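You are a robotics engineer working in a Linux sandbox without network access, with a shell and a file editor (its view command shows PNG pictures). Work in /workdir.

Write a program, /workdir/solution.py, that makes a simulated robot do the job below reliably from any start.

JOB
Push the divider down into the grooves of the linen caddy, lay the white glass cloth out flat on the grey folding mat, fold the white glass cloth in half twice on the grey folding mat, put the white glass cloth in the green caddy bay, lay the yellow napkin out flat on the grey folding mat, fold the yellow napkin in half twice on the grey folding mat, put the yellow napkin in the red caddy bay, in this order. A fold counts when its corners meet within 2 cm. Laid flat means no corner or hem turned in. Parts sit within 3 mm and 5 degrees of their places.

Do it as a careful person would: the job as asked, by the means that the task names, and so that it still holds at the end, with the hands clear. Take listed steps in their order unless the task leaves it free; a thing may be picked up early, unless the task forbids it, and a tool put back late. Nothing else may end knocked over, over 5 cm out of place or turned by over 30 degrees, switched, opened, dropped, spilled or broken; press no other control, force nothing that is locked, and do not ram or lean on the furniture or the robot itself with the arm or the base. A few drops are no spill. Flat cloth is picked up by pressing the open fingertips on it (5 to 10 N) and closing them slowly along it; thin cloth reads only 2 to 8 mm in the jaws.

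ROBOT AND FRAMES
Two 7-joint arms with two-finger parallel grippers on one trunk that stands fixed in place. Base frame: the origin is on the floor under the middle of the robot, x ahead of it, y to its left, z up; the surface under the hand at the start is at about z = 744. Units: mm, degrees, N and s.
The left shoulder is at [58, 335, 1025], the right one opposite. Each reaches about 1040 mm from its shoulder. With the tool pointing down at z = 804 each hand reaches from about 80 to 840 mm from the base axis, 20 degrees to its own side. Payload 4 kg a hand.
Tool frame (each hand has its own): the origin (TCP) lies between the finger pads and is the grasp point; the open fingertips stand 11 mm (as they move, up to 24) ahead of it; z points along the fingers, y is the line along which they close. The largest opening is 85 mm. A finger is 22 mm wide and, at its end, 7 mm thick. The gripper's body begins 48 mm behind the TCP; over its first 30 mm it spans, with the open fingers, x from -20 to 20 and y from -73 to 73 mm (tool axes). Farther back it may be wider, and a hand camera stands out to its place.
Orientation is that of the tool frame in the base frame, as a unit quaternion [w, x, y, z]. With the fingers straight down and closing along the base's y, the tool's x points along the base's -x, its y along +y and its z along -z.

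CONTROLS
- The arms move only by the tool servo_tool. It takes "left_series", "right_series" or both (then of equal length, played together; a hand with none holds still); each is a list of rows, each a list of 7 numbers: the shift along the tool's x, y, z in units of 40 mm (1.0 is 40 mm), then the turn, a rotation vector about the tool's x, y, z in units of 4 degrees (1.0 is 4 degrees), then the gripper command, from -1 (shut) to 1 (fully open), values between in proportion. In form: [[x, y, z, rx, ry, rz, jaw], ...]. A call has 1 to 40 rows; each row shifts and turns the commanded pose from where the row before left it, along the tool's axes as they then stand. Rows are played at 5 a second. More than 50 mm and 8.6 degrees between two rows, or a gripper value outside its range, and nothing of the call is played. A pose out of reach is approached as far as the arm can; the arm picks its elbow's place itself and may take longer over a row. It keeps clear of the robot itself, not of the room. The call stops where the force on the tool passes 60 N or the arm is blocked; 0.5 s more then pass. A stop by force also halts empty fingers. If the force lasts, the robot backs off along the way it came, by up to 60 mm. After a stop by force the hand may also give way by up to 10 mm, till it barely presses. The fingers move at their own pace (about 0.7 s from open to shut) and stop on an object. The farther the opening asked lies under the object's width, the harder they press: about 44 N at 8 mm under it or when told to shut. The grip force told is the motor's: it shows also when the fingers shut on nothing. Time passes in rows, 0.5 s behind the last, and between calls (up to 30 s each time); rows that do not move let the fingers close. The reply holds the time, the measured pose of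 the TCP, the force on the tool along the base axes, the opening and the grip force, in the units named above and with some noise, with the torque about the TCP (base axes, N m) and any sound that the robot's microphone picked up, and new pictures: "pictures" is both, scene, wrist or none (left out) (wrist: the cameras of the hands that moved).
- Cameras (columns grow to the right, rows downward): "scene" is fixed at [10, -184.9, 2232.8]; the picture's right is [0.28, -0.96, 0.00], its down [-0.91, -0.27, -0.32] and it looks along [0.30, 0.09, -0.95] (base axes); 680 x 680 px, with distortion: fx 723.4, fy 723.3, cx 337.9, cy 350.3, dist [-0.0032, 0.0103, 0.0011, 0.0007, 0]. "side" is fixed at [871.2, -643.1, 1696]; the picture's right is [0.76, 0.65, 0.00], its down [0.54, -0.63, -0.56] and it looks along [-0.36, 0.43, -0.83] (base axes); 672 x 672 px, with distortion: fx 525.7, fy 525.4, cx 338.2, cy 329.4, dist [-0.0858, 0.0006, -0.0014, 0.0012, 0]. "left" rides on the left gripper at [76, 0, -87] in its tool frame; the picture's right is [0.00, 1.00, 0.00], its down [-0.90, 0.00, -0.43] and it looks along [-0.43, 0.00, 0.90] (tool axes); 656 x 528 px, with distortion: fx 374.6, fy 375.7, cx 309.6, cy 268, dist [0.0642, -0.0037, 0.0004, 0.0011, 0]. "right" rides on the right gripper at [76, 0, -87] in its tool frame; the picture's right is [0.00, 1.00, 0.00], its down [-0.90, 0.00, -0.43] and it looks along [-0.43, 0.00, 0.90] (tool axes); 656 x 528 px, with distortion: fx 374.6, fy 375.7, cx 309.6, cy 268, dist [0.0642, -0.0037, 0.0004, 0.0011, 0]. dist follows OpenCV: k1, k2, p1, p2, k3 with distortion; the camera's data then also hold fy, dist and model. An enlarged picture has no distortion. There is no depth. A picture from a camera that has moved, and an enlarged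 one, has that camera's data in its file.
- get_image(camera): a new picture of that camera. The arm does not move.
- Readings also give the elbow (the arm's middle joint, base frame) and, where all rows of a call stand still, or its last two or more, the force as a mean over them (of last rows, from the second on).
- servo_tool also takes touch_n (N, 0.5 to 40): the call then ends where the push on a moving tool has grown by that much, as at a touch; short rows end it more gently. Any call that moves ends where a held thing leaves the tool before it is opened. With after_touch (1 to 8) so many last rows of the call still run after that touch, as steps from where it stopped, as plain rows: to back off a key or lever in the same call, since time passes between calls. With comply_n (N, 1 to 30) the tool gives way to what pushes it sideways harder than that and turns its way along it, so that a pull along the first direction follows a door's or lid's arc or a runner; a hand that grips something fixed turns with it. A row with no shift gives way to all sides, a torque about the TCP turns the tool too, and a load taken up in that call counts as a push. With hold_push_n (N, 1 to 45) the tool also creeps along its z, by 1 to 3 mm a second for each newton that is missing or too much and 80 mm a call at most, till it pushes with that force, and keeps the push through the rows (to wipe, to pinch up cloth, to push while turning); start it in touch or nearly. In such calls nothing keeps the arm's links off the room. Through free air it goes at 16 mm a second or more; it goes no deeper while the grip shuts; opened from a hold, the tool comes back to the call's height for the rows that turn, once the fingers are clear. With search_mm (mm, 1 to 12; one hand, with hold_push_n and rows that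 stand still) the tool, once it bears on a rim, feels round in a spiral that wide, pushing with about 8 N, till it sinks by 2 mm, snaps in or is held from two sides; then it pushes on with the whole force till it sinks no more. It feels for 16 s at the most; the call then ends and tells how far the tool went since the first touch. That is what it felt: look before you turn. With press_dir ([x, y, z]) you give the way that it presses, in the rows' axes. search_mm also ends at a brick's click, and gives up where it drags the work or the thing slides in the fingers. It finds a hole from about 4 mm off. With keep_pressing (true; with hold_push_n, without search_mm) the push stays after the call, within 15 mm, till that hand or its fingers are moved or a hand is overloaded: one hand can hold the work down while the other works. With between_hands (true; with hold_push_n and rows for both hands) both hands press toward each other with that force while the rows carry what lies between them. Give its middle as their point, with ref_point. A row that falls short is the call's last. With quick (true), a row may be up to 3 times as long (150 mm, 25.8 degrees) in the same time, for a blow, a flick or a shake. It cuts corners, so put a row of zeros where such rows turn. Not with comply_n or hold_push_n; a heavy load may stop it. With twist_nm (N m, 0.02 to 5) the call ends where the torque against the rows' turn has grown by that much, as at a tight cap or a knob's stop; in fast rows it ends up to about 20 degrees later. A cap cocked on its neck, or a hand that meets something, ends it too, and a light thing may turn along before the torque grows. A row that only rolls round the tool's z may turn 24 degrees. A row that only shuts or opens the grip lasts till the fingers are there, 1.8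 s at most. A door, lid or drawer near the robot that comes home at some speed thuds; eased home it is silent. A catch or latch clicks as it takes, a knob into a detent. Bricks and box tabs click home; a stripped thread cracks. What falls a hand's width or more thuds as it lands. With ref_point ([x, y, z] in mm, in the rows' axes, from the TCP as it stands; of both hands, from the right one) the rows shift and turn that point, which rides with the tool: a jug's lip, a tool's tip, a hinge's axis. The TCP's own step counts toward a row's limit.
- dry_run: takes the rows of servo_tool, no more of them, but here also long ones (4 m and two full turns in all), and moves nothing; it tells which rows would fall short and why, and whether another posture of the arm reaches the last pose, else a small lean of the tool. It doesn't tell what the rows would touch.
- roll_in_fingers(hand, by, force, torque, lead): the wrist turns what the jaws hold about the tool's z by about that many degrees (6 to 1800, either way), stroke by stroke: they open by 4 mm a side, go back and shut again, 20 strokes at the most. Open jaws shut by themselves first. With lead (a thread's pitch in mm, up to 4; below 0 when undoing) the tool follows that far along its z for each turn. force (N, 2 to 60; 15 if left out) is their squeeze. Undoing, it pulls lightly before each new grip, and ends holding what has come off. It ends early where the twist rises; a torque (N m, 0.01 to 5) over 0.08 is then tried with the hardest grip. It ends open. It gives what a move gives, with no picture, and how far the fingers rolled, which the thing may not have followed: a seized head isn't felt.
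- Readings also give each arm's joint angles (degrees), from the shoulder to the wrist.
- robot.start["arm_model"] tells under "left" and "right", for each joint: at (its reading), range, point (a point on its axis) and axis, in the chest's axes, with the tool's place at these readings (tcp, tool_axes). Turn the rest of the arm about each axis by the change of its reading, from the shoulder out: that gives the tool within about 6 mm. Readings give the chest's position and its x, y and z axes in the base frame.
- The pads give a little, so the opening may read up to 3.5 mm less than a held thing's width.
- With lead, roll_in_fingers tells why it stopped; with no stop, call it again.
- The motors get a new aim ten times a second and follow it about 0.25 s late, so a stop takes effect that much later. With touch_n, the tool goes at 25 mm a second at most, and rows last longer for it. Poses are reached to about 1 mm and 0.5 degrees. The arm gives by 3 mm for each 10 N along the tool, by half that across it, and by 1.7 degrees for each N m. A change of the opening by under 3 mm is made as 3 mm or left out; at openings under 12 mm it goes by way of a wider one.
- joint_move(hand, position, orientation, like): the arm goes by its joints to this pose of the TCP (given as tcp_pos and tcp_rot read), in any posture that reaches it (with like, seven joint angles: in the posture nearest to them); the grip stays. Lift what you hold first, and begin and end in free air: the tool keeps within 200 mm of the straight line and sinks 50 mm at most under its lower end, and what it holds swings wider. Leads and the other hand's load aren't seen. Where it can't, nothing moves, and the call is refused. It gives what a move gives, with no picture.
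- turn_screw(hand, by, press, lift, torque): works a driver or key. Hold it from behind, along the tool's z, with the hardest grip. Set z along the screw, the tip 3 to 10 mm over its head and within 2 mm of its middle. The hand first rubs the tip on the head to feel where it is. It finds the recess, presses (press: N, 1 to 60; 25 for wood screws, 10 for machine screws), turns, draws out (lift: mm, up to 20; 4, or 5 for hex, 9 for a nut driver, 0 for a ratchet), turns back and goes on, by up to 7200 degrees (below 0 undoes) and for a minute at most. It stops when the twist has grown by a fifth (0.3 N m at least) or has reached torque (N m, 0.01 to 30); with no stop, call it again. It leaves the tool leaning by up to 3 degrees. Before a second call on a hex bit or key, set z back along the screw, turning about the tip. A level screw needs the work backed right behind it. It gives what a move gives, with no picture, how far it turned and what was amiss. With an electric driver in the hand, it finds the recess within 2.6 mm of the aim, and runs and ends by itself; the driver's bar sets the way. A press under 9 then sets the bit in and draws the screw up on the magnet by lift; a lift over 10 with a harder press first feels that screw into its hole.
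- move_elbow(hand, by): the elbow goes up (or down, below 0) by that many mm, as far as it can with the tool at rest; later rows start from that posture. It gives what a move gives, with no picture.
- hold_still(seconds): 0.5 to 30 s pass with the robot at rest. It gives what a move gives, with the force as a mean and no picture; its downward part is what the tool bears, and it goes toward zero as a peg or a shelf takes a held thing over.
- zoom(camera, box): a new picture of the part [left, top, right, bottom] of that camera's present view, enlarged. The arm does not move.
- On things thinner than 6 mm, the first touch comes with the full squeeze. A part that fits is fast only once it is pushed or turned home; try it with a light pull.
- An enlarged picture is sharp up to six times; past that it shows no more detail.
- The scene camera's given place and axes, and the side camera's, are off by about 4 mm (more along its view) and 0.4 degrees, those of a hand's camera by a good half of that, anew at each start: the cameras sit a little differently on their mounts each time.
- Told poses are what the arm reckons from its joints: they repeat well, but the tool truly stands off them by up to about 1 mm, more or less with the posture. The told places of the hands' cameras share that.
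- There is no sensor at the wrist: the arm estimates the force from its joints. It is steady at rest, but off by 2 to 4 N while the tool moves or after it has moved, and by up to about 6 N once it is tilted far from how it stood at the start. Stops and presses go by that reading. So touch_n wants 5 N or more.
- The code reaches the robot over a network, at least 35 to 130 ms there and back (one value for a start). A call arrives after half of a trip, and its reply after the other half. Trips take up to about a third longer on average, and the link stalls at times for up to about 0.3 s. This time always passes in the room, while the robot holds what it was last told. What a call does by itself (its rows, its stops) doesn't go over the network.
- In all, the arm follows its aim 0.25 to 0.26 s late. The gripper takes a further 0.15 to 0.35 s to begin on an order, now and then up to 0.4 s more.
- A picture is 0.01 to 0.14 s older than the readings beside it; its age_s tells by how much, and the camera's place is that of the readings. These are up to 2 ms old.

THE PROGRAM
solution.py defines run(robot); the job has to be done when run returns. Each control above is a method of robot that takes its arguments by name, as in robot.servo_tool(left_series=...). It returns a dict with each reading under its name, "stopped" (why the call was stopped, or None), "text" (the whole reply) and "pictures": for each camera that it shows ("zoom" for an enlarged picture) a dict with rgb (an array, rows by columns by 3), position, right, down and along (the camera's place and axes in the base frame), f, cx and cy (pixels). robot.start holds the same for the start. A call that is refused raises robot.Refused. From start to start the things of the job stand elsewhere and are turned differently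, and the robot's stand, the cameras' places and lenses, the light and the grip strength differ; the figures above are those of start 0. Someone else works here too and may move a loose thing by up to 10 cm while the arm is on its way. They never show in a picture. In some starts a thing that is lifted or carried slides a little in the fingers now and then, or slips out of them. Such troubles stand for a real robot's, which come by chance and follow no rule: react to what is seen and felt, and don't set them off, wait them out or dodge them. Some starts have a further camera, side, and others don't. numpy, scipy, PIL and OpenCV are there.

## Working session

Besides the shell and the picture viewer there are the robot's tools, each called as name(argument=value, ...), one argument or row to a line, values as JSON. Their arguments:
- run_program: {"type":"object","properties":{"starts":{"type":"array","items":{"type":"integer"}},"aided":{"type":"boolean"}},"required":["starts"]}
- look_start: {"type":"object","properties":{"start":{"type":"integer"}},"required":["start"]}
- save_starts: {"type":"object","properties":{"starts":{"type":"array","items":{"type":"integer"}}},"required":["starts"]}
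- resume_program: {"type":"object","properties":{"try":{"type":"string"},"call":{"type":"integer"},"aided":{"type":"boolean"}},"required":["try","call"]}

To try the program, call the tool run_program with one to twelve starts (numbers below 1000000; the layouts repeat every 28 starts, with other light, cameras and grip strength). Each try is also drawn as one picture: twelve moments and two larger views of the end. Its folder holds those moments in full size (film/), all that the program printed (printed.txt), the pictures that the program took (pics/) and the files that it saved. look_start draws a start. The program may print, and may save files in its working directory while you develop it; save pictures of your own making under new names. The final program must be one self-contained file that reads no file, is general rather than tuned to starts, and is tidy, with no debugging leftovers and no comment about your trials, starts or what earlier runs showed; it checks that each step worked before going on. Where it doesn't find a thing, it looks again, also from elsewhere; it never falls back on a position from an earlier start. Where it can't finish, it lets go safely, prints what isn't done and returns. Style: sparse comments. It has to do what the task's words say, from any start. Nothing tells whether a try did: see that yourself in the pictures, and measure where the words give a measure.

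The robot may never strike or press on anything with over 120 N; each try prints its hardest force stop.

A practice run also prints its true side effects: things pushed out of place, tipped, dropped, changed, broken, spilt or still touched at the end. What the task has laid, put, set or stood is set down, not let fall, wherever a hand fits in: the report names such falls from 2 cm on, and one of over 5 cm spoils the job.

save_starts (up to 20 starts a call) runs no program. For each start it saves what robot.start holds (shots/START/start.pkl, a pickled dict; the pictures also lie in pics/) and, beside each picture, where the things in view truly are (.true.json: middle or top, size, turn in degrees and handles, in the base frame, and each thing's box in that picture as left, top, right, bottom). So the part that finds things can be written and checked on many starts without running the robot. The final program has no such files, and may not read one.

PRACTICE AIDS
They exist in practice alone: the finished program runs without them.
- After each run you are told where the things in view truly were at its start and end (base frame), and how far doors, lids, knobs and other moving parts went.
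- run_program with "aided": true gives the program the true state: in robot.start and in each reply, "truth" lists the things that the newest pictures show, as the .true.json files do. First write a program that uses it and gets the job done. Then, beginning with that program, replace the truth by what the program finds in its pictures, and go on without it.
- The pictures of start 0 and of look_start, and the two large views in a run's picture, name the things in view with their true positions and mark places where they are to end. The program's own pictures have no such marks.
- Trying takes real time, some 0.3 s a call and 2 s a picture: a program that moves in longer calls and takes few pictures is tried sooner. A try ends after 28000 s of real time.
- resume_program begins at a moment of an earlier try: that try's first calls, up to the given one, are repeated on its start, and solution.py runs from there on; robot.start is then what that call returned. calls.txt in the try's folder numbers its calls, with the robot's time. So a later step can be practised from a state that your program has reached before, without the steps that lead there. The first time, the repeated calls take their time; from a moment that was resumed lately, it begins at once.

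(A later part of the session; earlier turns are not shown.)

```bash
cd /workdir; cat src/sight.py; cat src/room.py
```

```text
class View:
    """One wrist picture with its camera model and its colours relative to the mat's grey."""

    def __init__(self, picture, mount, grey):
        axes = np.array([picture["right"], picture["down"], picture["along"]], float)
        self.picture = picture
        self.eye = np.array(picture["position"], float) + mount[:3] @ axes
        self.axes = Rotation.from_rotvec(mount[3:], degrees=True).as_matrix() @ axes
        self.f = np.array([picture["f"], picture.get("fy", picture["f"])], float)
        self.centre = np.array([picture["cx"], picture["cy"]], float)
        self.dist = np.array(picture.get("dist", [0] * 5), float)
        self.grey = grey
        self.rgb = cv2.GaussianBlur(np.asarray(picture["rgb"], np.float32), (0, 0), 0.7) + 2

    def slopes(self, points):
        q = (np.asarray(points, float) - self.eye) @ self.axes.T
        return np.clip(q[..., :2] / np.maximum(q[..., 2:], 1e-3), -1.5, 1.5)

    def pixels(self, points):
        x, y = np.moveaxis(self.slopes(points), -1, 0)
        k1, k2, p1, p2, k3 = self.dist
        r = x * x + y * y
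        gain = 1 + r * (k1 + r * (k2 + r * k3))
        u = x * gain + 2 * p1 * x * y + p2 * (r + 2 * x * x)
        v = y * gain + 2 * p2 * x * y + p1 * (r + 2 * y * y)
        return np.stack([u, v], -1) * self.f + self.centre

    def shows(self, points):
        x, y = np.moveaxis(self.slopes(points), -1, 0)
        p = self.pixels(points)
        size = np.array(self.rgb.shape[1::-1])
        fingers = (y > 0.11) & (abs(x) > 0.28) | (y > 0.58)
        return np.all((p > 1) & (p < size - 2), -1) & ~fingers

    def colours(self, points):
        return self.sample(self.pixels(points))

    def sample(self, pixels):
        u, v = np.moveaxis(pixels.astype(np.float32), -1, 0)
        return cv2.remap(self.rgb, u, v, cv2.INTER_LINEAR, borderMode=cv2.BORDER_REPLICATE) / self.grey


class Patch:
    """What one or more views show at an array of points, sorted into materials."""

    def __init__(self, views, points):
        self.points = points
        self.rgb = np.ones(points.shape)
        self.seen = np.zeros(points.shape[:2], bool)
        for view in views:
            fresh = view.shows(points) & ~self.seen
            self.rgb[fresh] = view.colours(points)[fresh]
            self.seen |= fresh
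        self.logs = np.log(self.rgb)
        r, g, b = np.moveaxis(self.logs, -1, 0)
        red, blue, self.warmth = r - g, b - g, r - b
        self.pallor = self.warmth + 0.12 * g
        kinds = {
            "mat": (self.pallor < 0.15) & (g > -1.2),
            "white": (self.pallor >= 0.15) & (self.warmth < 0.37) & (red > -0.15) & (g > -0.3),
            "yellow": (blue < -0.72) & (red > 0) & (red < 0.45) & (g > -0.5),
            "green": red < -0.25,
            "red": (red > 0.8) & (blue > -0.45),
            "wood": (self.warmth > 0.37) & (blue > -0.7) & (red > 0) & (red < 0.5),
            "any": True,
            "divider": (self.warmth > 0.72) & (red > 0.33) & (red < 0.8) & (g < -0.25),
        }
        self.mask = {kind: mask & self.seen for kind, mask in kinds.items()}

    def share(self, kind, size):
        """Mean over a box: 1 where the material shows, -1 where another does, 0 where nothing is seen."""
        step = norm(self.points[1, 0] - self.points[0, 0])
        return ndimage.uniform_filter(2.0 * self.mask[kind] - self.seen, np.round(np.divide(size, step)), mode="constant")

    def blob(self, kind, among=True):
        mask = ndimage.binary_opening(self.mask[kind] & among, np.ones((3, 3)))
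        labels, count = ndimage.label(mask)
        if not count:
            return mask
        return ndimage.binary_fill_holes(labels == 1 + np.argmax(np.bincount(labels.ravel())[1:]))


def grid(middle, half, z, step, way=X):
    """Points on a level; rows advance along way, columns to its left."""
    s, t = (np.arange(-h, h + step / 2, step) for h in half)
    return at(middle, z) + s[:, None, None] * way + t[None, :, None] * left_of(way)


def best_pose(views, around, half, z, step, angles, score):
    """The score, place and direction at which score(patch) peaks."""
    found = []
    for angle in angles:
        patch = Patch(views, grid(around, (half, half), z, step, toward(angle)))
        scores = score(patch)
        best = np.unravel_index(np.argmax(scores), scores.shape)
        found.append((scores[best], patch.points[best], toward(angle)))
    return max(found, key=lambda entry: entry[0])


def edge_points(view, middle, out, half, inner, outer, weights, reach=9.0):
    """Points where material inner gives way to outer, near a line that faces out."""
    step = 0.25
    along = np.arange(-half, half + 1, 2.0)
    across = np.arange(-reach - 4, reach + 4, step)
    patch = Patch([view], middle + along[:, None, None] * left_of(out) + across[None, :, None] * out)
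    slope = ndimage.gaussian_filter(patch.rgb @ weights, (1.5, 3), order=(0, 1))
    found = []
    for i in range(2, len(along) - 2, 3):
        j = 16 + int(np.argmax(slope[i, 16:-16]))
        if patch.mask[inner][i, j - 12] and (patch.mask[outer] & ~patch.mask[inner])[i, j + 12]:
            found.append(patch.points[i, j])
    return np.array(found).reshape(-1, 3)


def robust(residuals, start):
    return optimize.least_squares(residuals, start, loss="soft_l1", f_scale=0.4).x


class Eyes:
    def __init__(self, arms):
        self.arms = arms
        self.mount = {h: np.zeros(6) for h in HANDS}
        self.grey = {h: np.ones(3) for h in HANDS}

    def view(self, h, picture=None):
        return View(picture or self.arms.now["pictures"][h], self.mount[h], self.grey[h])

    def vantage(self, h, point, height, yaw=180.0, opening=OPEN):
        """A pose whose camera looks straight down on the point, or as near as the arm gets."""
        frame = leaned(upright(yaw), toward(yaw), 25)
        place = at(point, MAT_TOP + height) - frame @ CAMERA
        back = unit(flat(self.arms.shoulder[h] - place))
        while self.arms.spare_reach(h, place, frame) < 10 and norm(flat(place - self.arms.shoulder[h])) > 200:
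            place = place + back * 10
        return place, frame, opening

    def look(self, h, *how):
        self.arms.travel({h: self.vantage(h, *how)}, pictures="wrist")
        return self.view(h)

    def survey(self, middle=(560.0, 0.0)):
        self.arms.travel({h: self.vantage(h, at(middle, 0) + SIDE[h] * 330 * Y, 600) for h in HANDS},
                         pictures="wrist")
        return [self.view(h) for h in HANDS]

    def balance(self):
        """Takes the bluest part of the table's middle, the mat, as each camera's grey."""
        for h in HANDS:
            self.grey[h] = np.ones(3)
            patch = Patch([self.view(h)], grid((580, -80), (190, 280), MAT_TOP, 4))
            warmth = ndimage.uniform_filter(patch.warmth, 5)[patch.seen]
            self.grey[h] = np.median(patch.rgb[patch.seen][warmth < np.percentile(warmth, 20)], 0)
        return [self.view(h) for h in HANDS]

    def find_mat(self, views):
        patch = Patch(views[::-1], grid((560, -60), (380, 560), MAT_TOP, 4))
        score = ndimage.uniform_filter(patch.mask["mat"] * 1.0 - patch.mask["wood"], MAT_SIZE // 4, mode="constant")
        best = np.unravel_index(np.argmax(score), score.shape)
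        return patch.points[best] if score[best] > 0.5 else None

    def table_edge(self, views, mat):
        patch = Patch(views[::-1], grid(mat - X * 240 - Y * 60, (64, 120), TABLE, 2))
        wood = (patch.mask["wood"] & (patch.logs[..., 1] > -0.3)).sum(1) > patch.seen.sum(1) / 2
        return patch.points[len(wood) - 3 - np.argmin(wood[-4::-1]), 0, 0]

    def calibrate(self, mat, pictures):
        """Fits the right camera's mount and the mat's place to the mat's edges in several pictures."""
        sides = [(sign * axis, MAT_SIZE[i] / 2, MAT_SIZE[1 - i] / 2) for i, axis in enumerate((X, Y)) for sign in (1, -1)]
        marks = []
        for picture in pictures:
            view = self.view("right", picture)
            for out, distance, half in sides:
                points = edge_points(view, mat + out * distance, out, half - 12, "mat", "wood", (1, 0, -1), 14)
                if len(points) > 20:
                    marks.append((picture, np.c_[view.slopes(points), np.ones(len(points))], out, distance))
        if len(marks) < 6:
            return None

        def residuals(p):
            parts = [p[3:6] / 4, p[6:] / (0.4, 0.4, 0.02)]
            for picture, slopes, out, distance in marks:
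                view = View(picture, p[3:], None)
                rays = slopes @ view.axes
                points = view.eye + rays * (MAT_TOP - view.eye[2]) / rays[:, 2:]
                parts.append(((points - at(p, 0)) @ turned(UP, p[2]) @ out - distance) * (2 / len(rays)) ** 0.5)
            return np.concatenate(parts)

        fit = robust(residuals, np.r_[mat[:2], np.zeros(7)])
        self.mount["right"] = fit[3:]
        return at(fit, MAT_TOP)


class Outline:
    """The largest piece of one cloth's colour, as points on a level."""

    def __init__(self, patch, kind, among=True):
        blob = patch.blob(kind, among)
        self.points = patch.points[blob]
        self.area = len(self.points) * norm(patch.points[1, 0] - patch.points[0, 0]) ** 2
        self.whole = blob.any() and ndimage.binary_erosion(patch.seen, iterations=2)[blob].mean() > 0.999

    def middle(self):
        return self.points.mean(0)

    def axis(self, near):
        """The direction of the sides that run most nearly along near."""
        angle = cv2.minAreaRect(self.points[:, :2].astype(np.float32))[2]
        return max((toward(angle + 90 * k) for k in range(4)), key=lambda way: way @ near)

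    def corners(self, way):
        """Near left, near right, far right and far left, looking along way."""
        diagonals = [s * way + t * left_of(way) for s, t in ((-1, 1), (-1, -1), (1, -1), (1, 1))]
        return np.array([self.points[np.argsort(self.points @ d)[-3:]].mean(0) + d for d in diagonals])

    def edge(self, point, way, half):
        """Where a band through the point leaves the cloth."""
        offsets = self.points - point
        return point + way * np.percentile(offsets[abs(offsets @ left_of(way)) < half] @ way, 99.7)


class Caddy:
    """Its middle, the line of its grooves and the way from its middle to the green bay."""

    def __init__(self, middle, to_green):
        self.middle = at(middle, CADDY_FLOOR)
        self.to_green = unit(flat(to_green))
        self.line = outward(left_of(self.to_green))

    def bay(self, colour):
        return self.middle + self.to_green * BAY_OFFSET * (1 if colour == "green" else -1)

    def off_walls(self, points):
        offsets = abs((points - self.middle) @ np.c_[self.to_green, self.line]) - CADDY_HALF + 4
        return abs(offsets.max(-1))

    @classmethod
    def spot(cls, views, around):
        def score(patch):
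            green, red = (patch.share(colour, (174, 2 * FLOOR_HALF)) for colour in ("green", "red"))
            return np.roll(green, -20, 0) + np.roll(red, 20, 0)

        share, middle, to_green = best_pose(views, around, 380, CADDY_FLOOR, BAY_OFFSET / 20, range(0, 360, 4), score)
        return cls(middle, to_green) if share > 0.7 else None

    def refined(self, view):
        """Fits the pose to the borders of the two coloured floors."""
        fit = self
        for reach in (12.0, 3.0):
            marks = []
            for colour, sign, weights in (("green", 1, (1, -1, 0)), ("red", -1, (-0.3, 1, 0))):
                inward = -sign * fit.to_green
                sides = [(fit.middle - inward * FLOOR_GAP, inward, 90, -FLOOR_GAP)]
                sides += [(fit.bay(colour) + s * fit.line * FLOOR_HALF, s * fit.line, 65, FLOOR_HALF) for s in (1, -1)]
                for middle, out, half, distance in sides:
                    marks.append((edge_points(view, middle, out, half, colour, "any", weights, reach), out, distance))
            if min(len(marks[i][0]) + len(marks[i + 3][0]) for i in range(3)) < 8:
                return None
            x, y, turn = robust(lambda p: np.concatenate(
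                [(points - at(p, 0)) @ turned(UP, p[2]) @ out - distance for points, out, distance in marks]),
                np.r_[fit.middle[:2], 0])
            fit = Caddy((x, y), turned(UP, turn) @ fit.to_green)
        return fit


def board_poses(p):
    """Feet and axes (along, across, up) for rows of x, y, lowest z, yaw, pitch and roll."""
    axes = Rotation.from_euler("ZYX", p[:, 3:], degrees=True).as_matrix()
    corners = DIVIDER_OUTLINE @ axes.transpose(0, 2, 1)
    feet = p[:, :3] - axes[:, :, 2] * (DIVIDER_HEIGHT / 2, DIVIDER_HEIGHT / 2, 0)
    feet[:, 2] += 4 * abs(axes[:, 2, 1]) - corners[..., 2].min(1)
    return feet, axes


def board_fit(view, feet, axes, gap):
    """For each pose, how well the divider's outline runs between dark brown and something else."""
    corners = feet[:, None] + DIVIDER_OUTLINE @ axes.transpose(0, 2, 1)
    start = view.pixels(corners)
    sides = np.roll(start, -1, 1) - start
    out = sides[..., ::-1] * (1, -1)
    out *= np.sign((out * start).sum((1, 2), keepdims=True)) / (np.linalg.norm(out, axis=-1, keepdims=True) + 1e-6)
    thickness = abs(((view.pixels(corners + 4 * axes[:, None, :, 1]) - start) * out).sum(-1, keepdims=True))
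    side, t = np.divmod(np.cumsum(np.repeat(1 / RIM_SAMPLES, RIM_SAMPLES)) - 0.03, 1)
    side = side.astype(int)
    rim = (start + out * thickness)[:, side] + sides[:, side] * t[:, None]
    outer = np.log(view.sample(rim + out[:, side] * gap))
    inner = np.log(view.sample(rim - out[:, side] * np.minimum(gap, thickness[:, side] + 2)))
    r, g, b = np.moveaxis(inner, -1, 0)
    brown = np.minimum.reduce([r - g - 0.08, 0.85 - r + g, g - b - 0.02, 0.4 - g]).clip(0, 0.1) * 10
    return (brown * np.tanh(1.5 * np.linalg.norm(outer - inner, axis=-1))).mean(1)


def locate_divider(views, caddy, around, reach, standing, seed=0):
    """Score, foot and axes of the divider, however it stands or lies."""
    def misfit(p, gap):
        feet, axes = board_poses(p.T)
        in_wall = np.all([caddy.off_walls(feet + axes[:, :, 0] * along) < 14 for along in (-45, 45)], 0)
        return 0.5 * in_wall - np.mean([board_fit(view, feet, axes, gap) for view in views], 0)

    def search(bounds, gap, size, rounds):
        return optimize.differential_evolution(misfit, bounds, (gap,), "rand1bin", rounds, size, tol=0, polish=False,
                                               recombination=0.9, mutation=(0.2, 0.6), seed=seed, vectorized=True,
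                                               updating="deferred")

    def polish(p):
        slack = np.array([7, 7, 3, 4, 8, 10]) * (1, 1, p[4] != 0, 1, p[4] != 0, p[5] != 0)
        return search(np.c_[p - slack, p + slack], 1.5, 25, 80)

    place = [(c - reach, c + reach) for c in around[:2]]
    kinds = [[(745, 745), (0, 180), (0, 0), (0, 0)]]
    if not standing:
        kinds += [[(739, 749), (0, 180), (-22, 22), (0, 0)]]
        kinds += [[(739, 749), (yaw, yaw + 180), (-22, 22), (60, 120)] for yaw in (0, 180)]
    fit = min((polish(search(place + kind, 4, 70, 150).x) for kind in kinds), key=lambda fit: fit.fun)
    feet, axes = board_poses(fit.x[None])
    return -fit.fun, feet[0], axes[0]


class Room:
    """The robot with what it knows of the mat and the caddy."""

    def __init__(self, robot):
        self.arms = Arms(robot)
        self.eyes = Eyes(self.arms)
        self.mat = self.caddy = None

    def get_bearings(self):
        self.arms.unwind()
        for middle in ((560, 0), (480, -100), (620, 100)):
            self.eyes.survey(middle)
            views = self.eyes.balance()
            mat = self.eyes.find_mat(views)
            if mat is None:
                continue
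            self.caddy = self.caddy or Caddy.spot(views[::-1], mat - 400 * Y)
            pictures = [self.eyes.look("right", mat + toward(yaw) * 50, 400, yaw).picture for yaw in (90, 180, 270)]
            self.mat = self.eyes.calibrate(mat, pictures)
            if self.mat is not None and self.caddy:
                return
        raise Trouble("the mat or the caddy can't be found")

    def find_caddy(self, aside=0.0, opening=OPEN):
        """Measures the caddy anew with the right hand's camera."""
        for height in (330, 330, 520, 330):
            point = self.caddy.middle - self.caddy.line * 70 + self.caddy.to_green * aside
            view = self.eyes.look("right", point, height, heading(self.caddy.line) + 180, opening)
            rough = Caddy.spot([view], self.caddy.middle)
            fit = rough and rough.refined(view)
            self.caddy = fit or rough or self.caddy
            if fit and height < 400:
                return fit
        raise Trouble("the caddy can't be found")

    def park(self, h):
        self.arms.travel({h: (np.array([430, self.mat[1] + SIDE[h] * 400, 980]), upright(180), OPEN)})
```

```bash
cd /workdir; cat src/divider.py; cat dev/dbg.py; cat dev/e36.py
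```

```text
def standing(way):
    return np.c_[way, left_of(way), UP]


class Hold:
    """A hand's pose on the divider, in the board's axes (along, across, up) from the middle of its foot."""

    def __init__(self, arms, h, place, frame):
        self.arms, self.h, self.place, self.frame = arms, h, np.array(place, float), frame

    def pose(self, foot, axes, opening=SHUT):
        return foot + axes @ self.place, axes @ self.frame, opening

    def goal(self, *pose):
        return {self.h: self.pose(*pose)}

    def foot(self):
        return self.arms.place(self.h) - self.arms.frame(self.h) @ self.frame.T @ self.place

    def firm(self):
        return 4 < self.arms.width(self.h) < 11

    def close(self, **options):
        stages = [self.arms.pose(self.h, opening=w) for w in (40, 32, 24, 18, 13, SHUT, SHUT)]
        self.arms.follow({self.h: stages}, **options)
        return self.firm()

    def let_go(self):
        self.arms.grip([self.h], 50)
        self.arms.shift([self.h], UP * 70)


class Divider:
    """Takes the divider from where it stands or has fallen and seats it in the caddy's grooves."""

    def __init__(self, room):
        self.room, self.arms, self.eyes = room, room.arms, room.eyes
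        self.near = room.mat + X * 235
        self.untouched = True

    def fit(self):
        for _ in range(7):
            foot, axes = self.find()
            self.near, self.untouched = foot, False
            if abs(axes[2, 1]) > 0.5:
                self.set_up(foot, axes)
            elif hold := self.pick(foot, axes):
                if axes[2, 2] < 0.999:
                    self.stand_on_mat(hold)
                elif self.insert(hold) and self.press_home():
                    return
        raise Trouble("the divider won't go into its grooves")

    def find(self):
        views = []
        for i, offset in enumerate(((-140, -70), (20, -90), (-110, 30), (-60, -190), (-180, -30))):
            views.append(self.eyes.look("right", self.near + at(offset, 0), 420, 270))
            if i == 0 and not self.untouched:
                continue
            score, foot, axes = locate_divider(views[-3:], self.room.caddy, self.near, 130 + 20 * i, i == 0, i)
            log('locate', i, round(score, 2), I(foot + axes[:, 2] * 35), I(axes[:, 0] * 100), I(axes[:, 2] * 100), thing(self.arms, 'divider'))
            if score < 0.57:
                continue
            way = outward(axes[:, 0])
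            axes = np.c_[way, np.cross(axes[:, 2], way), axes[:, 2]]
            if axes[2, 2] < 0.999:
                return foot, axes
            view = self.eyes.look("right", foot + left_of(way) * 130 - way * 75, 350, heading(way) + 180)
            score, foot, axes = locate_divider([view], self.room.caddy, foot, 15, True)
            log('  close', round(score, 2), np.round(foot + axes[:, 2] * 35, 1))
            if score > 0.57:
                return foot, standing(outward(axes[:, 0]))
        raise Trouble("the divider can't be found")

    def plan(self, foot, axes):
        """The least slanted hold in reach; tipping the board a little toward the robot gains reach."""
        options = itertools.product(range(0, 21), range(0, 51, 5), (0, 15, 30))
        for tip, lean, offset in sorted(options, key=lambda o: o[0] / 3 + (o[1] / 40) ** 2 + o[2] / 40):
            hold = Hold(self.arms, "right", (-offset, 0, 57), leaned(upright(180), -X, lean))
            tipped = turned(-axes[:, 0], tip) @ axes
            if self.arms.spare_reach("right", *hold.pose(foot, tipped)[:2]) > 3:
                return hold, tipped
        raise Trouble("the divider is out of reach")

    def pick(self, foot, axes):
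        arms = self.arms
        hold, tipped = self.plan(foot, axes)
        up = tipped[:, 2]
        arms.travel(hold.goal(foot + up * 45, tipped, 50), 890)
        blocked = arms.move(hold.goal(foot, tipped, 50), touch_n=14)["stopped"]
        if blocked or not hold.close():
            hold.let_go()
            return None
        arms.move(hold.goal(foot + up * 30, tipped), step=10)
        arms.move(hold.goal(at(foot - X * 30, 812), standing(unit(flat(axes[:, 0])))), step=20)
        return hold if hold.firm() else None

    def stand_on_mat(self, hold):
        self.near, axes = self.room.mat - Y * 20, standing(toward(70))
        self.arms.travel(hold.goal(self.near + UP * 45, axes), 880)
        if not hold.firm():
            self.near = hold.foot()
            return
        self.arms.move(hold.goal(self.near - UP * 8, axes), step=5, touch_n=6)
        hold.let_go()

    def set_up(self, foot, axes):
        """The right hand lifts the lying board by its edges, the left takes it over and stands it on the mat."""
        arms, up = self.arms, axes[:, 2]
        face = axes[:, 1] * np.sign(axes[2, 1])
        axes = np.c_[np.cross(face, up), face, up]
        edges = Hold(arms, "right", (0, 12, 35), -np.c_[X, UP, Y])
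        arms.travel(edges.goal(foot + face * 30, axes, OPEN), 890)
        if arms.move(edges.goal(foot - face * 12, axes, OPEN), step=5, touch_n=6)["stopped"]:
            arms.shift(["right"], face * 5)
        arms.grip(["right"], SHUT)
        log('flat', grips(arms), I(edges.foot() - foot))
        if not 64 < arms.width("right") < 74:
            arms.grip(["right"], OPEN)
            arms.shift(["right"], UP * 70)
            clear = unit(flat(self.room.mat - foot)) * 70
            arms.drag({"right": foot + up * 35 + face * 6}, clear, 6, 8)
            self.near = foot + clear
            return
        edges.place = (arms.place("right") - foot) @ axes
        foot, axes = np.array([480, self.room.mat[1] / 2, 850]), turned(X, -45) @ standing(-X)
        faces = Hold(arms, "left", (-75, 0, 42), upright(0))
        arms.travel(edges.goal(foot, axes), 880)
        self.near = edges.foot()
        arms.travel(faces.goal(foot + axes[:, 2] * 70, axes, 45), 950)
        arms.move(faces.goal(foot, axes, 45), step=15)
        faces.close(comply_n=6)
        log('taken', grips(arms), I(arms.force('left')))
        if arms.width("left") > 4:
            arms.grip(["right"], OPEN)
            arms.shift(["right"], axes[:, 1] * 90)
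            self.room.park("right")
            self.stand_on_mat(Hold(arms, "left", (75, 0, 42), upright(180)))
            self.room.park("left")
        else:
            faces.let_go()
            self.room.park("left")
            lying = turned(X, -90) @ standing(-X)
            arms.travel(edges.goal(self.room.mat + UP * 30, lying))
            arms.move(edges.goal(self.room.mat - UP * 10, lying), step=5, touch_n=6)
            arms.move({"right": (arms.place("right") + UP * 2, None, OPEN)})
            self.near = edges.foot()

    def insert(self, hold):
        """One end goes into its groove and against the wall, then the other end follows."""
        arms, caddy = self.arms, self.room.caddy
        arms.move(hold.goal(at(caddy.middle, 830), standing(caddy.line)), step=30)
        if hold.firm():
            caddy = self.room.find_caddy(35, SHUT)

        def goal(along, depth, tilt):
            axes = turned(left_of(caddy.line), tilt) @ standing(caddy.line)
            corner = at(caddy.middle, CADDY_RIM - depth) + caddy.line * (DIVIDER_HALF + along)
            return hold.goal(corner - axes[:, 0] * DIVIDER_HALF, axes)

        steps = (((-2.5, -32, 3), {}), ((-2.5, 8, 3), {"touch_n": 10}), ((3.0, 8, 3), {"step": 3}),
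                 ((2.0, 8, 0), {"turn": 1, "touch_n": 12}), ((2.0, 33, 0), {"touch_n": 12}))
        for (along, depth, tilt), options in steps:
            self.near = hold.foot()
            if not hold.firm():
                hold.let_go()
                return False
            if along == 3.0:
                depth = min(depth, CADDY_RIM - hold.foot()[2] + 5)
            r = arms.move(goal(along, depth, tilt), **options)
            log('step', r['stopped'] and 'touch', np.round(hold.foot() - caddy.middle, 1), I(arms.force('right')))
        down = [float(c) for c in arms.frame("right").T @ -UP]
        arms.follow({"right": [arms.pose("right")] * 8}, hold_push_n=18, press_dir=down)
        log('pushed', np.round(hold.foot() - caddy.middle, 1))
        if hold.firm() and hold.foot()[2] > CADDY_RIM - 7:
            arms.shift(["right"], UP * 45)
            self.stand_on_mat(hold)
            return False
        hold.let_go()
        return True

    def press_home(self):
        arms, caddy = self.arms, self.room.caddy
        seated = DIVIDER_FOOT + DIVIDER_HEIGHT
        arms.travel({"right": (at(caddy.middle, seated + TIP + 30), closing_along(caddy.line), SHUT)})
        if arms.shift(["right"], -UP * 38, step=6, touch_n=6)["stopped"]:
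            arms.press(["right"], 28, 8)
        top = arms.tip("right")[2]
        log('top', top)
        arms.shift(["right"], UP * 60)
        return abs(top - seated) < 2.5

import os, re, time
T0 = time.time()
def log(*a):
    with open('log.txt', 'a') as f: print('[%d]' % (time.time() - T0), *a, file=f)
def I(v): return np.round(np.array(v, float)).astype(int).tolist()
def startno():
    return int(re.search(r'start(\d+)', os.getcwd()).group(1))
SEEN = {}
def thing(b, name):
    for t in b.now.get('truth', []): SEEN[t['name']] = t
    for n, t in SEEN.items():
        if name in n: return t
def corners(b, name): return np.array(thing(b, name)['own_corners'])
def state(b, name, tag=''):
    t = thing(b, name); log(tag, I(t['own_corners']), t['top_z'], t['lies_open'], 't', b.now['clock'])
def grips(b): return [(b.width(h), b.now[h + '_finger_force']) for h in HANDS]
def variant():
    import fcntl, json
    with open('/workdir/dev/queue.txt', 'r+') as f:
        fcntl.flock(f, fcntl.LOCK_EX); L = f.read().splitlines(); f.seek(0); f.truncate(); f.write('\n'.join(L[1:]))
    log('VARIANT', L[0]); return eval('dict(' + L[0] + ')')
def resumed(robot):
    if 'arm_model' not in robot.start:
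        import pickle; s = pickle.load(open('/workdir/shots/0/start.pkl', 'rb'))
        for k in ('arm_model', 'chest position'): robot.start.setdefault(k, s[k])
    return Arms(robot)
def peek(b, p, half=170, cam='side'):
    import json
    if cam not in b.robot.start['pictures']: cam = 'scene'
    v = View(b.robot.start['pictures'][cam])
    c = v.pixels(np.array(p, float)); r = half * v.f[0] / norm(p - v.eye)
    b.call('zoom', camera=cam, box=[int(max(0, c[0] - r)), int(max(0, c[1] - r)), int(min(670, c[0] + r)), int(min(670, c[1] + r))])
def aim(b, h, target, way, dist=260, down=40):
    # point the wrist camera at target from direction `way` (level, from target to camera)
    d = -(unit(way) * math.cos(math.radians(down)) + UP * math.sin(math.radians(down)))
    right = unit(np.cross(d, UP)); dn = np.cross(d, right)
    cam = np.array([[0, 1, 0], [-.9, 0, -.43], [-.43, 0, .9]]); cam /= np.linalg.norm(cam, axis=1)[:, None]
    F = np.array([right, dn, d]).T @ cam
    u, _, vt = np.linalg.svd(F); F = u @ vt
    return (np.array(target) - d * dist - F @ np.array([76, 0, -87.]), F, 85)
_call = Arms.call
def _logged(self, control, **k):
    r = _call(self, control, **k)
    s = r.get('stopped'); snd = re.findall(r'[^\n]*(?:sound|thud|click)[^\n]*', r['text'])
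    if (s and 'as was asked' not in s) or snd: log('  !!', r.get('clock'), (s or '')[:110], snd)
    return r
Arms.call = _logged

def run(robot):
    room = Room(robot); room.get_bearings(); b = room.arms; d = Divider(room)
    frac = {16: .6, 6: .8, 7: .9, 23: .55, 17: .7, 8: 1}.get(startno())
    if frac:
        foot, axes = d.find(); hold = d.pick(foot, axes); way = axes[:, 0]; l = room.caddy.line; f0 = hold.foot(); f1 = at(room.caddy.middle, 812)
        def P(t, o): return hold.pose(at(f0 + (f1 - f0) * t, 812), standing(unit(way + (l - way) * t)), o)
        b.follow({'right': [P(0, 0), P(frac - .1, 0), P(frac, 14), P(frac + .05, 14)]}, step=25)
        b.follow({'right': [b.pose('right')] * 3}); d.near = hold.foot(); d.untouched = False; hold.let_go()
    try: d.fit()
    except Trouble as t: log('TROUBLE', t)
    room.find_caddy()
    log('END', thing(b, 'divider'), thing(b, 'linen')['centre'], b.now['clock'])
```

```bash
cd /workdir; cat dev/b17.py; echo ------; cat dev/b21.py; echo ------; cat dev/b27.py
```

```text
X = np.array([1., 0, 0]); Y = np.array([0, 1., 0])
def pinch(b, spec, z, w=44, F=8, k=0.0, yaws=None):
    # spec: hand -> (centre, dir); k=.5 keeps the finger on the +dir side in place
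    goals = {}
    for h, (p, d) in spec.items():
        f = closing_along(d, (yaws or {}).get(h, 180))
        goals[h] = (at(p, z + TIP - (w / 85) ** 2.5 * 13), f, w)
    b.travel({h: (g[0] + UP * 25, g[1], w) for h, g in goals.items()}, 830)
    b.move({h: (g[0] + UP * 2, g[1]) for h, g in goals.items()})
    err = [I(b.place(h) - goals[h][0]) for h in spec]
    b.follow({h: [b.pose(h)] * 4 for h in spec}, hold_push_n=F)
    ws = np.linspace(w, 13, max(2, round((w - 13) / 7.5)) + 1)[1:]
    rise = lambda x: UP * 13 * ((w / 85) ** 2.5 - (x / 85) ** 2.5)
    b.follow({h: [(b.place(h) + spec[h][1] * k * (w - x) + rise(x), b.frame(h), x) for x in ws] for h in spec}, hold_push_n=F)
    b.grip(spec, SHUT)
    log('  pinch', err if np.abs(err).max() > 4 else '', [(b.width(h), b.now[h + '_finger_force'], round(b.tip(h)[2])) for h in spec], thing(b, 'white')['top_z'])

def both(m, u, sep, lean, opening=SHUT):
    f = leaned(closing_along(u), -np.cross(u, UP), lean)
    return {h: (m + SIDE[h] * u * sep / 2 - TIP * f[:, 2], f, opening) for h in HANDS}
def play(b, seq, **kw): return b.follow({h: [s[h] for s in seq] for h in seq[0]}, **kw)
def sides(C): return [round(norm(C[i] - C[(i + 1) % 4])) for i in range(4)]

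def lay(b, name, mat, L, W, how):
    for attempt in range(3):
        C = corners(b, name)
        spec = {}
        for h, c, o, f in (('left', C[0], C[1], C[3]), ('right', C[1], C[0], C[2])):
            u, v = unit(flat(o - c)), unit(flat(f - c))
            spec[h] = (c + v * 14 + u * 27, u)
        pinch(b, spec, 743, k=.5)
        r = b.shift(HANDS, np.array([8, 0, 40.]), step=15)
        if min(b.width(h) for h in HANDS) > 1 and not r['stopped']: break
        b.shift(HANDS, np.array([-8, 0, -33.])); b.grip(HANDS, 40); b.shift(HANDS, UP * 40)
    else:
        return False
    sep = W - 2 * 49 + 14
    m0 = (b.tip('left') + b.tip('right')) / 2; u0 = unit(flat(b.tip('left') - b.tip('right'))); v0 = np.cross(u0, UP)
    top = 745 + L + 5
    xn = mat[0] - L / 2 + 10; xf = mat[0] + 160
    r = play(b, [both(at(m0 + v0 * 100, 745 + 190), u0, sep, 10), both(at(m0 + v0 * 150, top), u0, sep, 20), both(np.array([xf, mat[1], top]), Y, sep, 20)], step=30)
    r = play(b, [both(np.array([xf, mat[1], 745 + L - 35]), Y, sep, 20), both(np.array([xf - 70, mat[1], 745 + L - 75]), Y, sep, 15), both(np.array([xn + 30, mat[1], 745 + 25]), Y, sep, 5), both(np.array([xn, mat[1], 745 + 6]), Y, sep, 0)], step=20)
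    if how == 0:
        b.move({h: (b.place(h) + SIDE[h] * Y * 25 + UP * 2, None, 50) for h in HANDS}, step=8)
        b.move({h: (b.place(h) + SIDE[h] * Y * 25 + UP * 25,) for h in HANDS})
    else:
        b.shift(HANDS, -UP * 3)
        b.follow({h: [b.pose(h)] * 4 for h in HANDS}, hold_push_n=8)
        b.follow({h: [(b.place(h) + SIDE[h] * Y * x / 2, b.frame(h), x) for x in (14, 22, 30, 38, 46, 52, 52)] for h in HANDS}, hold_push_n=8)
        if how == 2: b.move({h: (b.place(h) + SIDE[h] * Y * 15,) for h in HANDS}, step=5, hold_push_n=8)
        b.shift(HANDS, UP * 35)
    C = corners(b, name)
    log('LAY', how, 'sides', sides(C), I(C[0] - mat), I(C[1] - mat), thing(b, name)['top_z'])
    return True

def look(b, mat):
    b.travel({'left': (np.array([mat[0] - 50, mat[1] + 330, 950]), upright(180)), 'right': (np.array([mat[0] - 30, mat[1], 1040]), leaned(upright(180), toward(180), 8), 85)})
    b.call('get_image', camera='right')


def pair(m, u, sep, splay=0, way=None, lean=0, opening=SHUT, twist=0):
    out = {}
    for h in HANDS:
        o = SIDE[h] * u
        f = leaned(upright(heading(o) + 180 + twist), o, splay)
        if lean: f = leaned(f, way, lean)
        out[h] = (m + o * sep / 2 - TIP * f[:, 2], f, opening)
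    return out

def pinch2(b, m, u, sep, splay, w, F, twist=0):
    drop = lambda x: 13 * (x / 85) ** 2.5
    b.travel(pair(m + UP * 25, u, sep + 30, splay, opening=w, twist=twist), 830)
    play(b, [pair(m + UP * 20, u, sep, splay, opening=w, twist=twist), pair(m + UP * (2 - drop(w)), u, sep, splay, opening=w, twist=twist)])
    b.follow({h: [b.pose(h)] * 4 for h in HANDS}, hold_push_n=F)
    ws = np.linspace(w, 13, max(2, round((w - 13) / 7.5)) + 1)[1:]
    b.follow({h: [(b.place(h) + UP * (drop(w) - drop(x)), b.frame(h), x) for x in ws] for h in HANDS}, hold_push_n=F)
    b.grip(HANDS, SHUT)
    log('  pinch', [(b.width(h), b.now[h + '_finger_force'], round(b.tip(h)[2])) for h in HANDS], thing(b, 'white')['top_z'])

def drape(b, m0, u0, sep, splay, hang, land, u, v, length, floor=745):
    r = play(b, [pair(at(m0, floor + hang + 25), u0, sep, splay)], step=20)
    r = play(b, [pair(at(land - v * 35, floor + hang + 30), u, sep, splay)], step=20, turn=4)
    state(b, 'white', ' hang'); log('   ', grips(b), r['stopped'])
    r = play(b, [pair(at(land + v * 25, floor + hang - 20), u, sep, splay), pair(at(land + v * (length - 45), floor + 28), u, sep, splay), pair(at(land + v * (length - 15), floor + 10), u, sep, splay)], step=15)
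    state(b, 'white', ' down'); log('   ', grips(b), r['stopped'], [I(b.tip(h)) for h in HANDS])
    b.move({h: (b.place(h) + v * 15, None, 32) for h in HANDS}, step=5)
    b.shift(HANDS, v * 30, step=10)
    b.shift(HANDS, UP * 50)

def outline(b, mat, z):
    view = View(b.now['pictures']['right']); G = grid(mat, (170, 210), z)
    im = view.sample(view.rgb, G).astype(np.float32)
    seen = ndimage.binary_erosion(im.sum(-1) > 0, iterations=4)
    L = np.log(cv2.GaussianBlur(im, (0, 0), 1.5) + 4); s = L[..., 0] - L[..., 2] + 0.12 * L[..., 1]
    lo, hi = np.percentile(s[seen], [12, 93])
    lab, n = ndimage.label(ndimage.binary_opening(seen & (s > (lo + hi) / 2), iterations=2))
    m = ndimage.binary_fill_holes(lab == 1 + np.argmax(np.bincount(lab.ravel())[1:]))
    return G[m]

def fold1(b, name, mat, L, W, w, phi, z=746):
    C = corners(b, name); u = unit(flat(C[3] - C[2]))
    P = dict(left=C[3] + unit(flat(C[0] - C[3])) * (L / 2 - 3) - u * 19, right=C[2] + unit(flat(C[1] - C[2])) * L / 2 + u * 19)
    m = at((P['left'] + P['right']) / 2, z); u = unit(flat(P['left'] - P['right'])); sep = norm(flat(P['left'] - P['right']))
    pinch2(b, m, u, sep, 0, w, 8)
    u1 = toward(90 + phi); v = np.cross(u1, UP)
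    drape(b, m, u, sep, 0, L / 2 - w / 2, mat - X * 15 - v * 88, u1, v, L / 2 + 10)
    C = corners(b, name)
    log('FOLD1', w, 'gaps', I(C[3] - C[0]), I(C[2] - C[1]), 'sides', sides(C), thing(b, name)['top_z'], thing(b, name)['lies_open'])

def spread(b, name, tag):
    C = corners(b, name); t = thing(b, name)
    log(tag, 'spread', round(max(norm(p - q) for p in C for q in C)), I(C - C.mean(0)), 'at', I(C.mean(0)), t['top_z'], t['lies_open'])

def edge_grip(b, h, edge, out, inside=30, outside=8, roll=0, F=8, z=745, keep=1.0):
    # rear finger presses `inside` mm in, front finger slides on the mat
    w = inside + outside
    f = leaned(closing_along(out), out, roll); y = f[:, 1] * np.sign(f[:, 1] @ out)
    drop = lambda x: TIP - 13 * (x / 85) ** 2.5
    mid = at(edge + out * (outside - inside) / 2, z + 3 + w / 2 * abs(math.sin(math.radians(roll))))
    p = mid - drop(w) * f[:, 2]
    b.travel({h: (p + UP * 30, f, w)}, 830); b.move({h: (p + UP * 2,)})
    b.follow({h: [b.pose(h)] * 4}, hold_push_n=F)
    ws = np.linspace(w, 13, max(2, round((w - 13) / 6)) + 1)[1:]
    p = b.place(h); s = math.sin(math.radians(roll))
    b.follow({h: [(p - flat(y) * (w - x) * (keep - .5) - UP * (w - x) / 2 * s - (drop(x) - drop(w)) * f[:, 2], f, x) for x in ws]}, hold_push_n=F)
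    b.grip([h], SHUT)
    log('  grip', grips(b)[1], I(b.tip(h)), I(b.force(h)))


def ahead(x): return TIP - 13 * (x / 85) ** 2.5
def pinch_any(b, spec, F, pics=None):
    # spec: hand -> (start centre of tips, end centre, frame, opening)
    def pose(h, t, up=0, base=None):
        p, q, f, w = spec[h]; x = w + (13 - w) * t
        return (p + (q - p) * (w - x) / w - ahead(x) * f[:, 2] + UP * up + (0 if base is None else base[h]), f, x)
    mid = sum(s[0] for s in spec.values()) / len(spec)
    b.travel({h: (pose(h, 0, 28)[0] + unit(flat(spec[h][0] - mid)) * 15,) + pose(h, 0)[1:] for h in spec}, 830)
    b.follow({h: [pose(h, 0, 22), pose(h, 0, 3)] for h in spec}, **({'pictures': 'wrist'} if pics else {}))
    log('  err', [I(b.place(h) - pose(h, 0, 3)[0]) for h in spec])
    b.follow({h: [b.pose(h)] * 4 for h in spec}, hold_push_n=F)
    base = {h: b.place(h) - pose(h, 0)[0] for h in spec}
    b.follow({h: [pose(h, t, 0, base) for t in np.linspace(0, 1, 6)[1:]] for h in spec}, hold_push_n=F)
    b.grip(spec, SHUT)
    log('  pinch', [(b.width(h), b.now[h + '_finger_force'], round(b.tip(h)[2])) for h in spec], thing(b, 'white')['top_z'])

def mask_points(view, G):
    im = view.sample(view.rgb, G).astype(np.float32)
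    L = np.log(cv2.GaussianBlur(im, (0, 0), 1.0) + 4); return L[..., 0] - L[..., 2] + 0.12 * L[..., 1], L[..., 1]

def report(b, name, tag, v):
    C = corners(b, name); u = np.cross(UP, v); G = (C - C.mean(0)) @ np.array([-v, -u]).T
    log(tag, 'a', I(G[:, 0]), 'b', I(G[:, 1]), 'spread', round(max(norm(p - q) for p in C for q in C)), thing(b, name)['top_z'], thing(b, name)['lies_open'])


------

def edge_seen(b, E, u, v):
    ts = np.arange(-14, 26, .5); G = E + u * ts[:, None, None] + v * np.arange(-12, 12, .5)[None, :, None]
    g = mask_points(View(b.now['pictures']['right']), G)[1].mean(1); e = ts[np.argmax(np.diff(g))]
    return e

def report2(b, name, tag, out, u):
    C = corners(b, name); G = (C - C.mean(0)) @ np.array([-out, -u]).T
    log(tag, 'a', I(G[:, 0]), 'b', I(G[:, 1]), 'spread', round(max(norm(p - q) for p in C for q in C)), I(C[:, 2]), thing(b, name)['top_z'], thing(b, name)['lies_open'])

def carry(b, name, mat, out, u, inside, roll, bay, lean, H=62):
    B = np.array(thing(b, bay)['top']); d = toward(thing(b, 'linen')['yaw']); d = d * np.sign(d @ out)
    Q = outline(b, mat, 755); c = Q.mean(0)
    front = Q[(Q - c) @ out > 45]; t = (front - c) @ u
    mid = c + u * (t.min() + t.max()) / 2
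    edge = mid + out * ((Q[abs((Q - mid) @ u) < 11] - mid) @ out).max()
    f0 = closing_along(out)
    b.move({'right': (at(edge, 900), f0), 'left': aim(b, 'left', at(edge, 780) + out * 100, toward(100), 400, 45)})
    w = inside + 8; f = leaned(f0, out, roll)
    pinch_any(b, {'right': (at(edge, 747) - out * (inside - w / 2) + UP * w / 2 * math.sin(math.radians(roll)), at(edge, 747) - out * inside, f, w)}, 8)
    report2(b, name, '  gripped', out, u)
    t0 = flat(b.tip('right')); t1 = flat(B) - d * 150; L = norm(t1 - t0)
    def over(p, way, z, a): g = leaned(closing_along(way), way, a); return {'right': (at(p, z) - TIP * g[:, 2], g, SHUT)}
    seq = []
    for s in np.linspace(0, 1, 11)[1:]:
        p = (2*s**3-3*s*s+1) * t0 + (s**3-2*s*s+s) * L * out + (3*s*s-2*s**3) * t1 + (s**3-s*s) * L * d
        dp = (6*s*s-6*s) * t0 + (3*s*s-4*s+1) * L * out + (6*s-6*s*s) * t1 + (3*s*s-2*s) * L * d
        way = unit(unit(dp) + out * (1 - s) + d * s)
        seq.append(over(p, way, 755 + (H - 10) * s, lean * min(1, 3 * s)))
    play(b, seq, step=15); u1 = np.cross(UP, d); report2(b, name, '  drag', d, u1); b.call('get_image', camera='left')
    r = play(b, [over(B - d * 30, d, 745 + H, lean), over(B + d * 55, d, 790, 0), over(B + d * 70, d, 762, 0)], step=15)
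    report2(b, name, '  in', d, u1); log('   ', grips(b)[1], r['stopped'])
    b.move({'right': (b.place('right') + d * 4 + UP * 2, None, 26)}, step=3)
    b.shift(['right'], UP * 60)
    report2(b, name, 'END %s %d %d lean %d' % (bay, inside, roll, lean), d, u1)
    b.move({'right': (at(B - X * 60, 960), upright(180), 85)}, pictures='wrist')


def gaps(b, name, tag):
    C = corners(b, name); v = unit(flat(C[1] + C[2] - C[0] - C[3])); u = np.cross(UP, v); M = np.array([u, v]).T
    log(tag, 'L', I((C[3] - C[0]) @ M), 'R', I((C[2] - C[1]) @ M), I(C[2]), I(C[3]), thing(b, name)['top_z'])

def slide(b, moves, F=8):
    b.travel({h: (at(p, 775 + TIP), closing_along(d), SHUT) for h, (p, d) in moves.items()}, 810)
    b.move({h: (at(p, 750 + TIP),) for h, (p, d) in moves.items()})
    b.follow({h: [b.pose(h)] * 4 for h in moves}, hold_push_n=F)
    b.move({h: (b.place(h) + d,) for h, (p, d) in moves.items()}, step=4, hold_push_n=F); b.shift(moves, UP * 30)


def grab2(b, name, mat, over, soff, sinset, w=46, F=8):
    C = corners(b, name); v = unit(flat(C[1] + C[2] - C[0] - C[3])); u = np.cross(UP, v)
    Q = outline(b, mat, 746); c = at(C.mean(0), 746)
    t = (Q[abs((Q - c) @ v) < 25] - c) @ u; lo, hi = np.percentile(t, 0.3), t.max()
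    E = c + u * lo
    fr = upright(heading(-u) + 180); fl = leaned(upright(heading(u) + 180), u, 4 if sinset < 30 else 8)
    b.travel({'right': (E + UP * 18 - ahead(w) * fr[:, 2], fr, w)}, 830); b.call('get_image', camera='right')
    e = edge_seen(b, E, u, v); log('  edge corr', e, 'width', round(hi - lo)); E = E + u * e
    S = c + u * (hi + e - sinset) + v * soff
    p = E + u * (over - 11)
    pinch_any(b, {'left': (S + UP * 2, S + UP * 2, fl, w), 'right': (p, p, fr, w)}, F)
    return v, u
------

def grab4(b, name, mat, over, sinset, eoff, soff, w=46, F=8):
    C = corners(b, name); v = unit(flat(C[1] + C[2] - C[0] - C[3])); u = np.cross(UP, v)
    Q = outline(b, mat, 746); c = at(C.mean(0), 746); eo = ((C[2] + C[3]) / 2 - c) @ v - eoff
    t = (Q[abs((Q - c) @ v) < 25] - c) @ u; lo, hi = np.percentile(t, 0.3), t.max()
    A = (Q - c) @ u; V = (Q - c) @ v
    log('  mids', [round((V[abs(A - a) < 3].min() + V[abs(A - a) < 3].max()) / 2, 1) for a in (25, 60, 100, 120)], 'lo,hi', round(lo), round(hi))
    E = c + u * lo + v * eo
    f0 = upright(heading(-u) + 180); fl = leaned(upright(heading(u) + 180), u, 4)
    b.travel({'right': (E + UP * 18 - ahead(w) * f0[:, 2], f0, w)}, 830); b.call('get_image', camera='right')
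    e = edge_seen(b, E, u, v) / 2; log('  edge corr', e, 'width', round(hi - lo), 'eo', round(eo, 1)); E = E + u * e
    S = c + u * (hi + e - sinset) + v * soff
    p = E + u * (over - 11)
    pinch_any(b, {'left': (S + UP * 2, S + UP * 2, fl, w), 'right': (p, p, f0, w)}, F)
    return v, u

def nudge(b, h, p, d, F=8, z=752):
    b.travel({h: (at(p, z + 30 + TIP), closing_along(d), SHUT)}, 830)
    b.move({h: (at(p, z + TIP),)})
    b.follow({h: [b.pose(h)] * 6}, hold_push_n=F); z0 = b.tip(h)[2]
    b.move({h: (b.place(h) + d,)}, step=4, hold_push_n=F); log('   pressed at', round(z0), round(b.tip(h)[2]), I(b.force(h))); b.shift([h], UP * 35)

def fold2m(b, name, v, u, half=180):
    P = {h: at(b.tip(h), 745) for h in HANDS}; R = {h: b.frame(h) for h in HANDS}; c = (P['left'] + P['right']) / 2
    k = half - 180
    def go(d, points, tag=None, **kw):
        o = 200 + k
        r = b.follow({h: [(P[h] + d * (s - o) + UP * z - TIP * R[h][:, 2], R[h], SHUT) for s, z in points] for h in HANDS}, **kw)
        if r['stopped']: log('STOP', r['stopped'])
        if tag:
            C = corners(b, name); log(tag, 's', I((C - c) @ d + o), 'b', I((C - c) @ -u), 'z', I(C[:, 2] - 745), grips(b))
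    go(v, [(200 + k, 197 + k), (-25, 197 + k)], 'hang', step=18)
    go(v, [(0, 165 + k), (45, 158 + k), (225 + k, 28), (250 + k, 10)], step=14)
    b.grip(HANDS, 26); b.move({h: (b.place(h) + u * SIDE[h] * 28 + UP * 10,) for h in HANDS}, step=10); b.shift(HANDS, UP * 50)
    report2(b, name, 'FOLD2', v, u)

def carry2(b, name, mat, out, u, bay, mode, H=62):
    B = np.array(thing(b, bay)['top']); d = toward(thing(b, 'linen')['yaw']); d = d * np.sign(d @ out)
    Q = outline(b, mat, 755); c = Q.mean(0)
    front = Q[(Q - c) @ out > 45]; t = (front - c) @ u
    mid = c + u * (t.min() + t.max()) / 2
    edge = mid + out * ((Q[abs((Q - mid) @ u) < 11] - mid) @ out).max()
    f0 = closing_along(out)
    if mode == 'pin':
        inside, roll = 20, 5; w = inside + 8; f = leaned(f0, out, roll)
        pinch_any(b, {'right': (at(edge, 747) - out * (inside - w / 2) + UP * w / 2 * math.sin(math.radians(roll)), at(edge, 747) - out * inside, f, w)}, 8)
    else:
        inside, roll = 27, 12; w = inside + 7; f = leaned(f0, out, roll)
        pinch_any(b, {'right': (at(edge, 746) - out * (inside - w / 2) + UP * w / 2 * math.sin(math.radians(roll)), at(edge, 746) - out * 10, f, w)}, 6)
    report2(b, name, '  gripped', out, u)
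    t0 = flat(b.tip('right')); t1 = flat(B) - d * 150; L = norm(t1 - t0)
    def over(p, way, z, a): g = leaned(closing_along(way), way, a); return {'right': (at(p, z) - TIP * g[:, 2], g, SHUT)}
    seq = []
    for s in np.linspace(0, 1, 11)[1:]:
        p = (2*s**3-3*s*s+1) * t0 + (s**3-2*s*s+s) * L * out + (3*s*s-2*s**3) * t1 + (s**3-s*s) * L * d
        dp = (6*s*s-6*s) * t0 + (3*s*s-4*s+1) * L * out + (6*s-6*s*s) * t1 + (3*s*s-2*s) * L * d
        way = unit(unit(dp) + out * (1 - s) + d * s)
        seq.append(over(p, way, 755 + (H - 10) * s, 0))
    play(b, seq, step=15); u1 = np.cross(UP, d); report2(b, name, '  drag', d, u1)
    r = play(b, [over(B - d * 30, d, 745 + H, 0), over(B + d * 55, d, 790, 0), over(B + d * 70, d, 762, 0)], step=15)
    log('   ', grips(b)[1], r['stopped'])
    b.move({'right': (b.place('right') + d * 4 + UP * 2, None, 26)}, step=3)
    b.shift(['right'], UP * 60)
    report2(b, name, 'END %s %s' % (bay, mode), d, u1)
```

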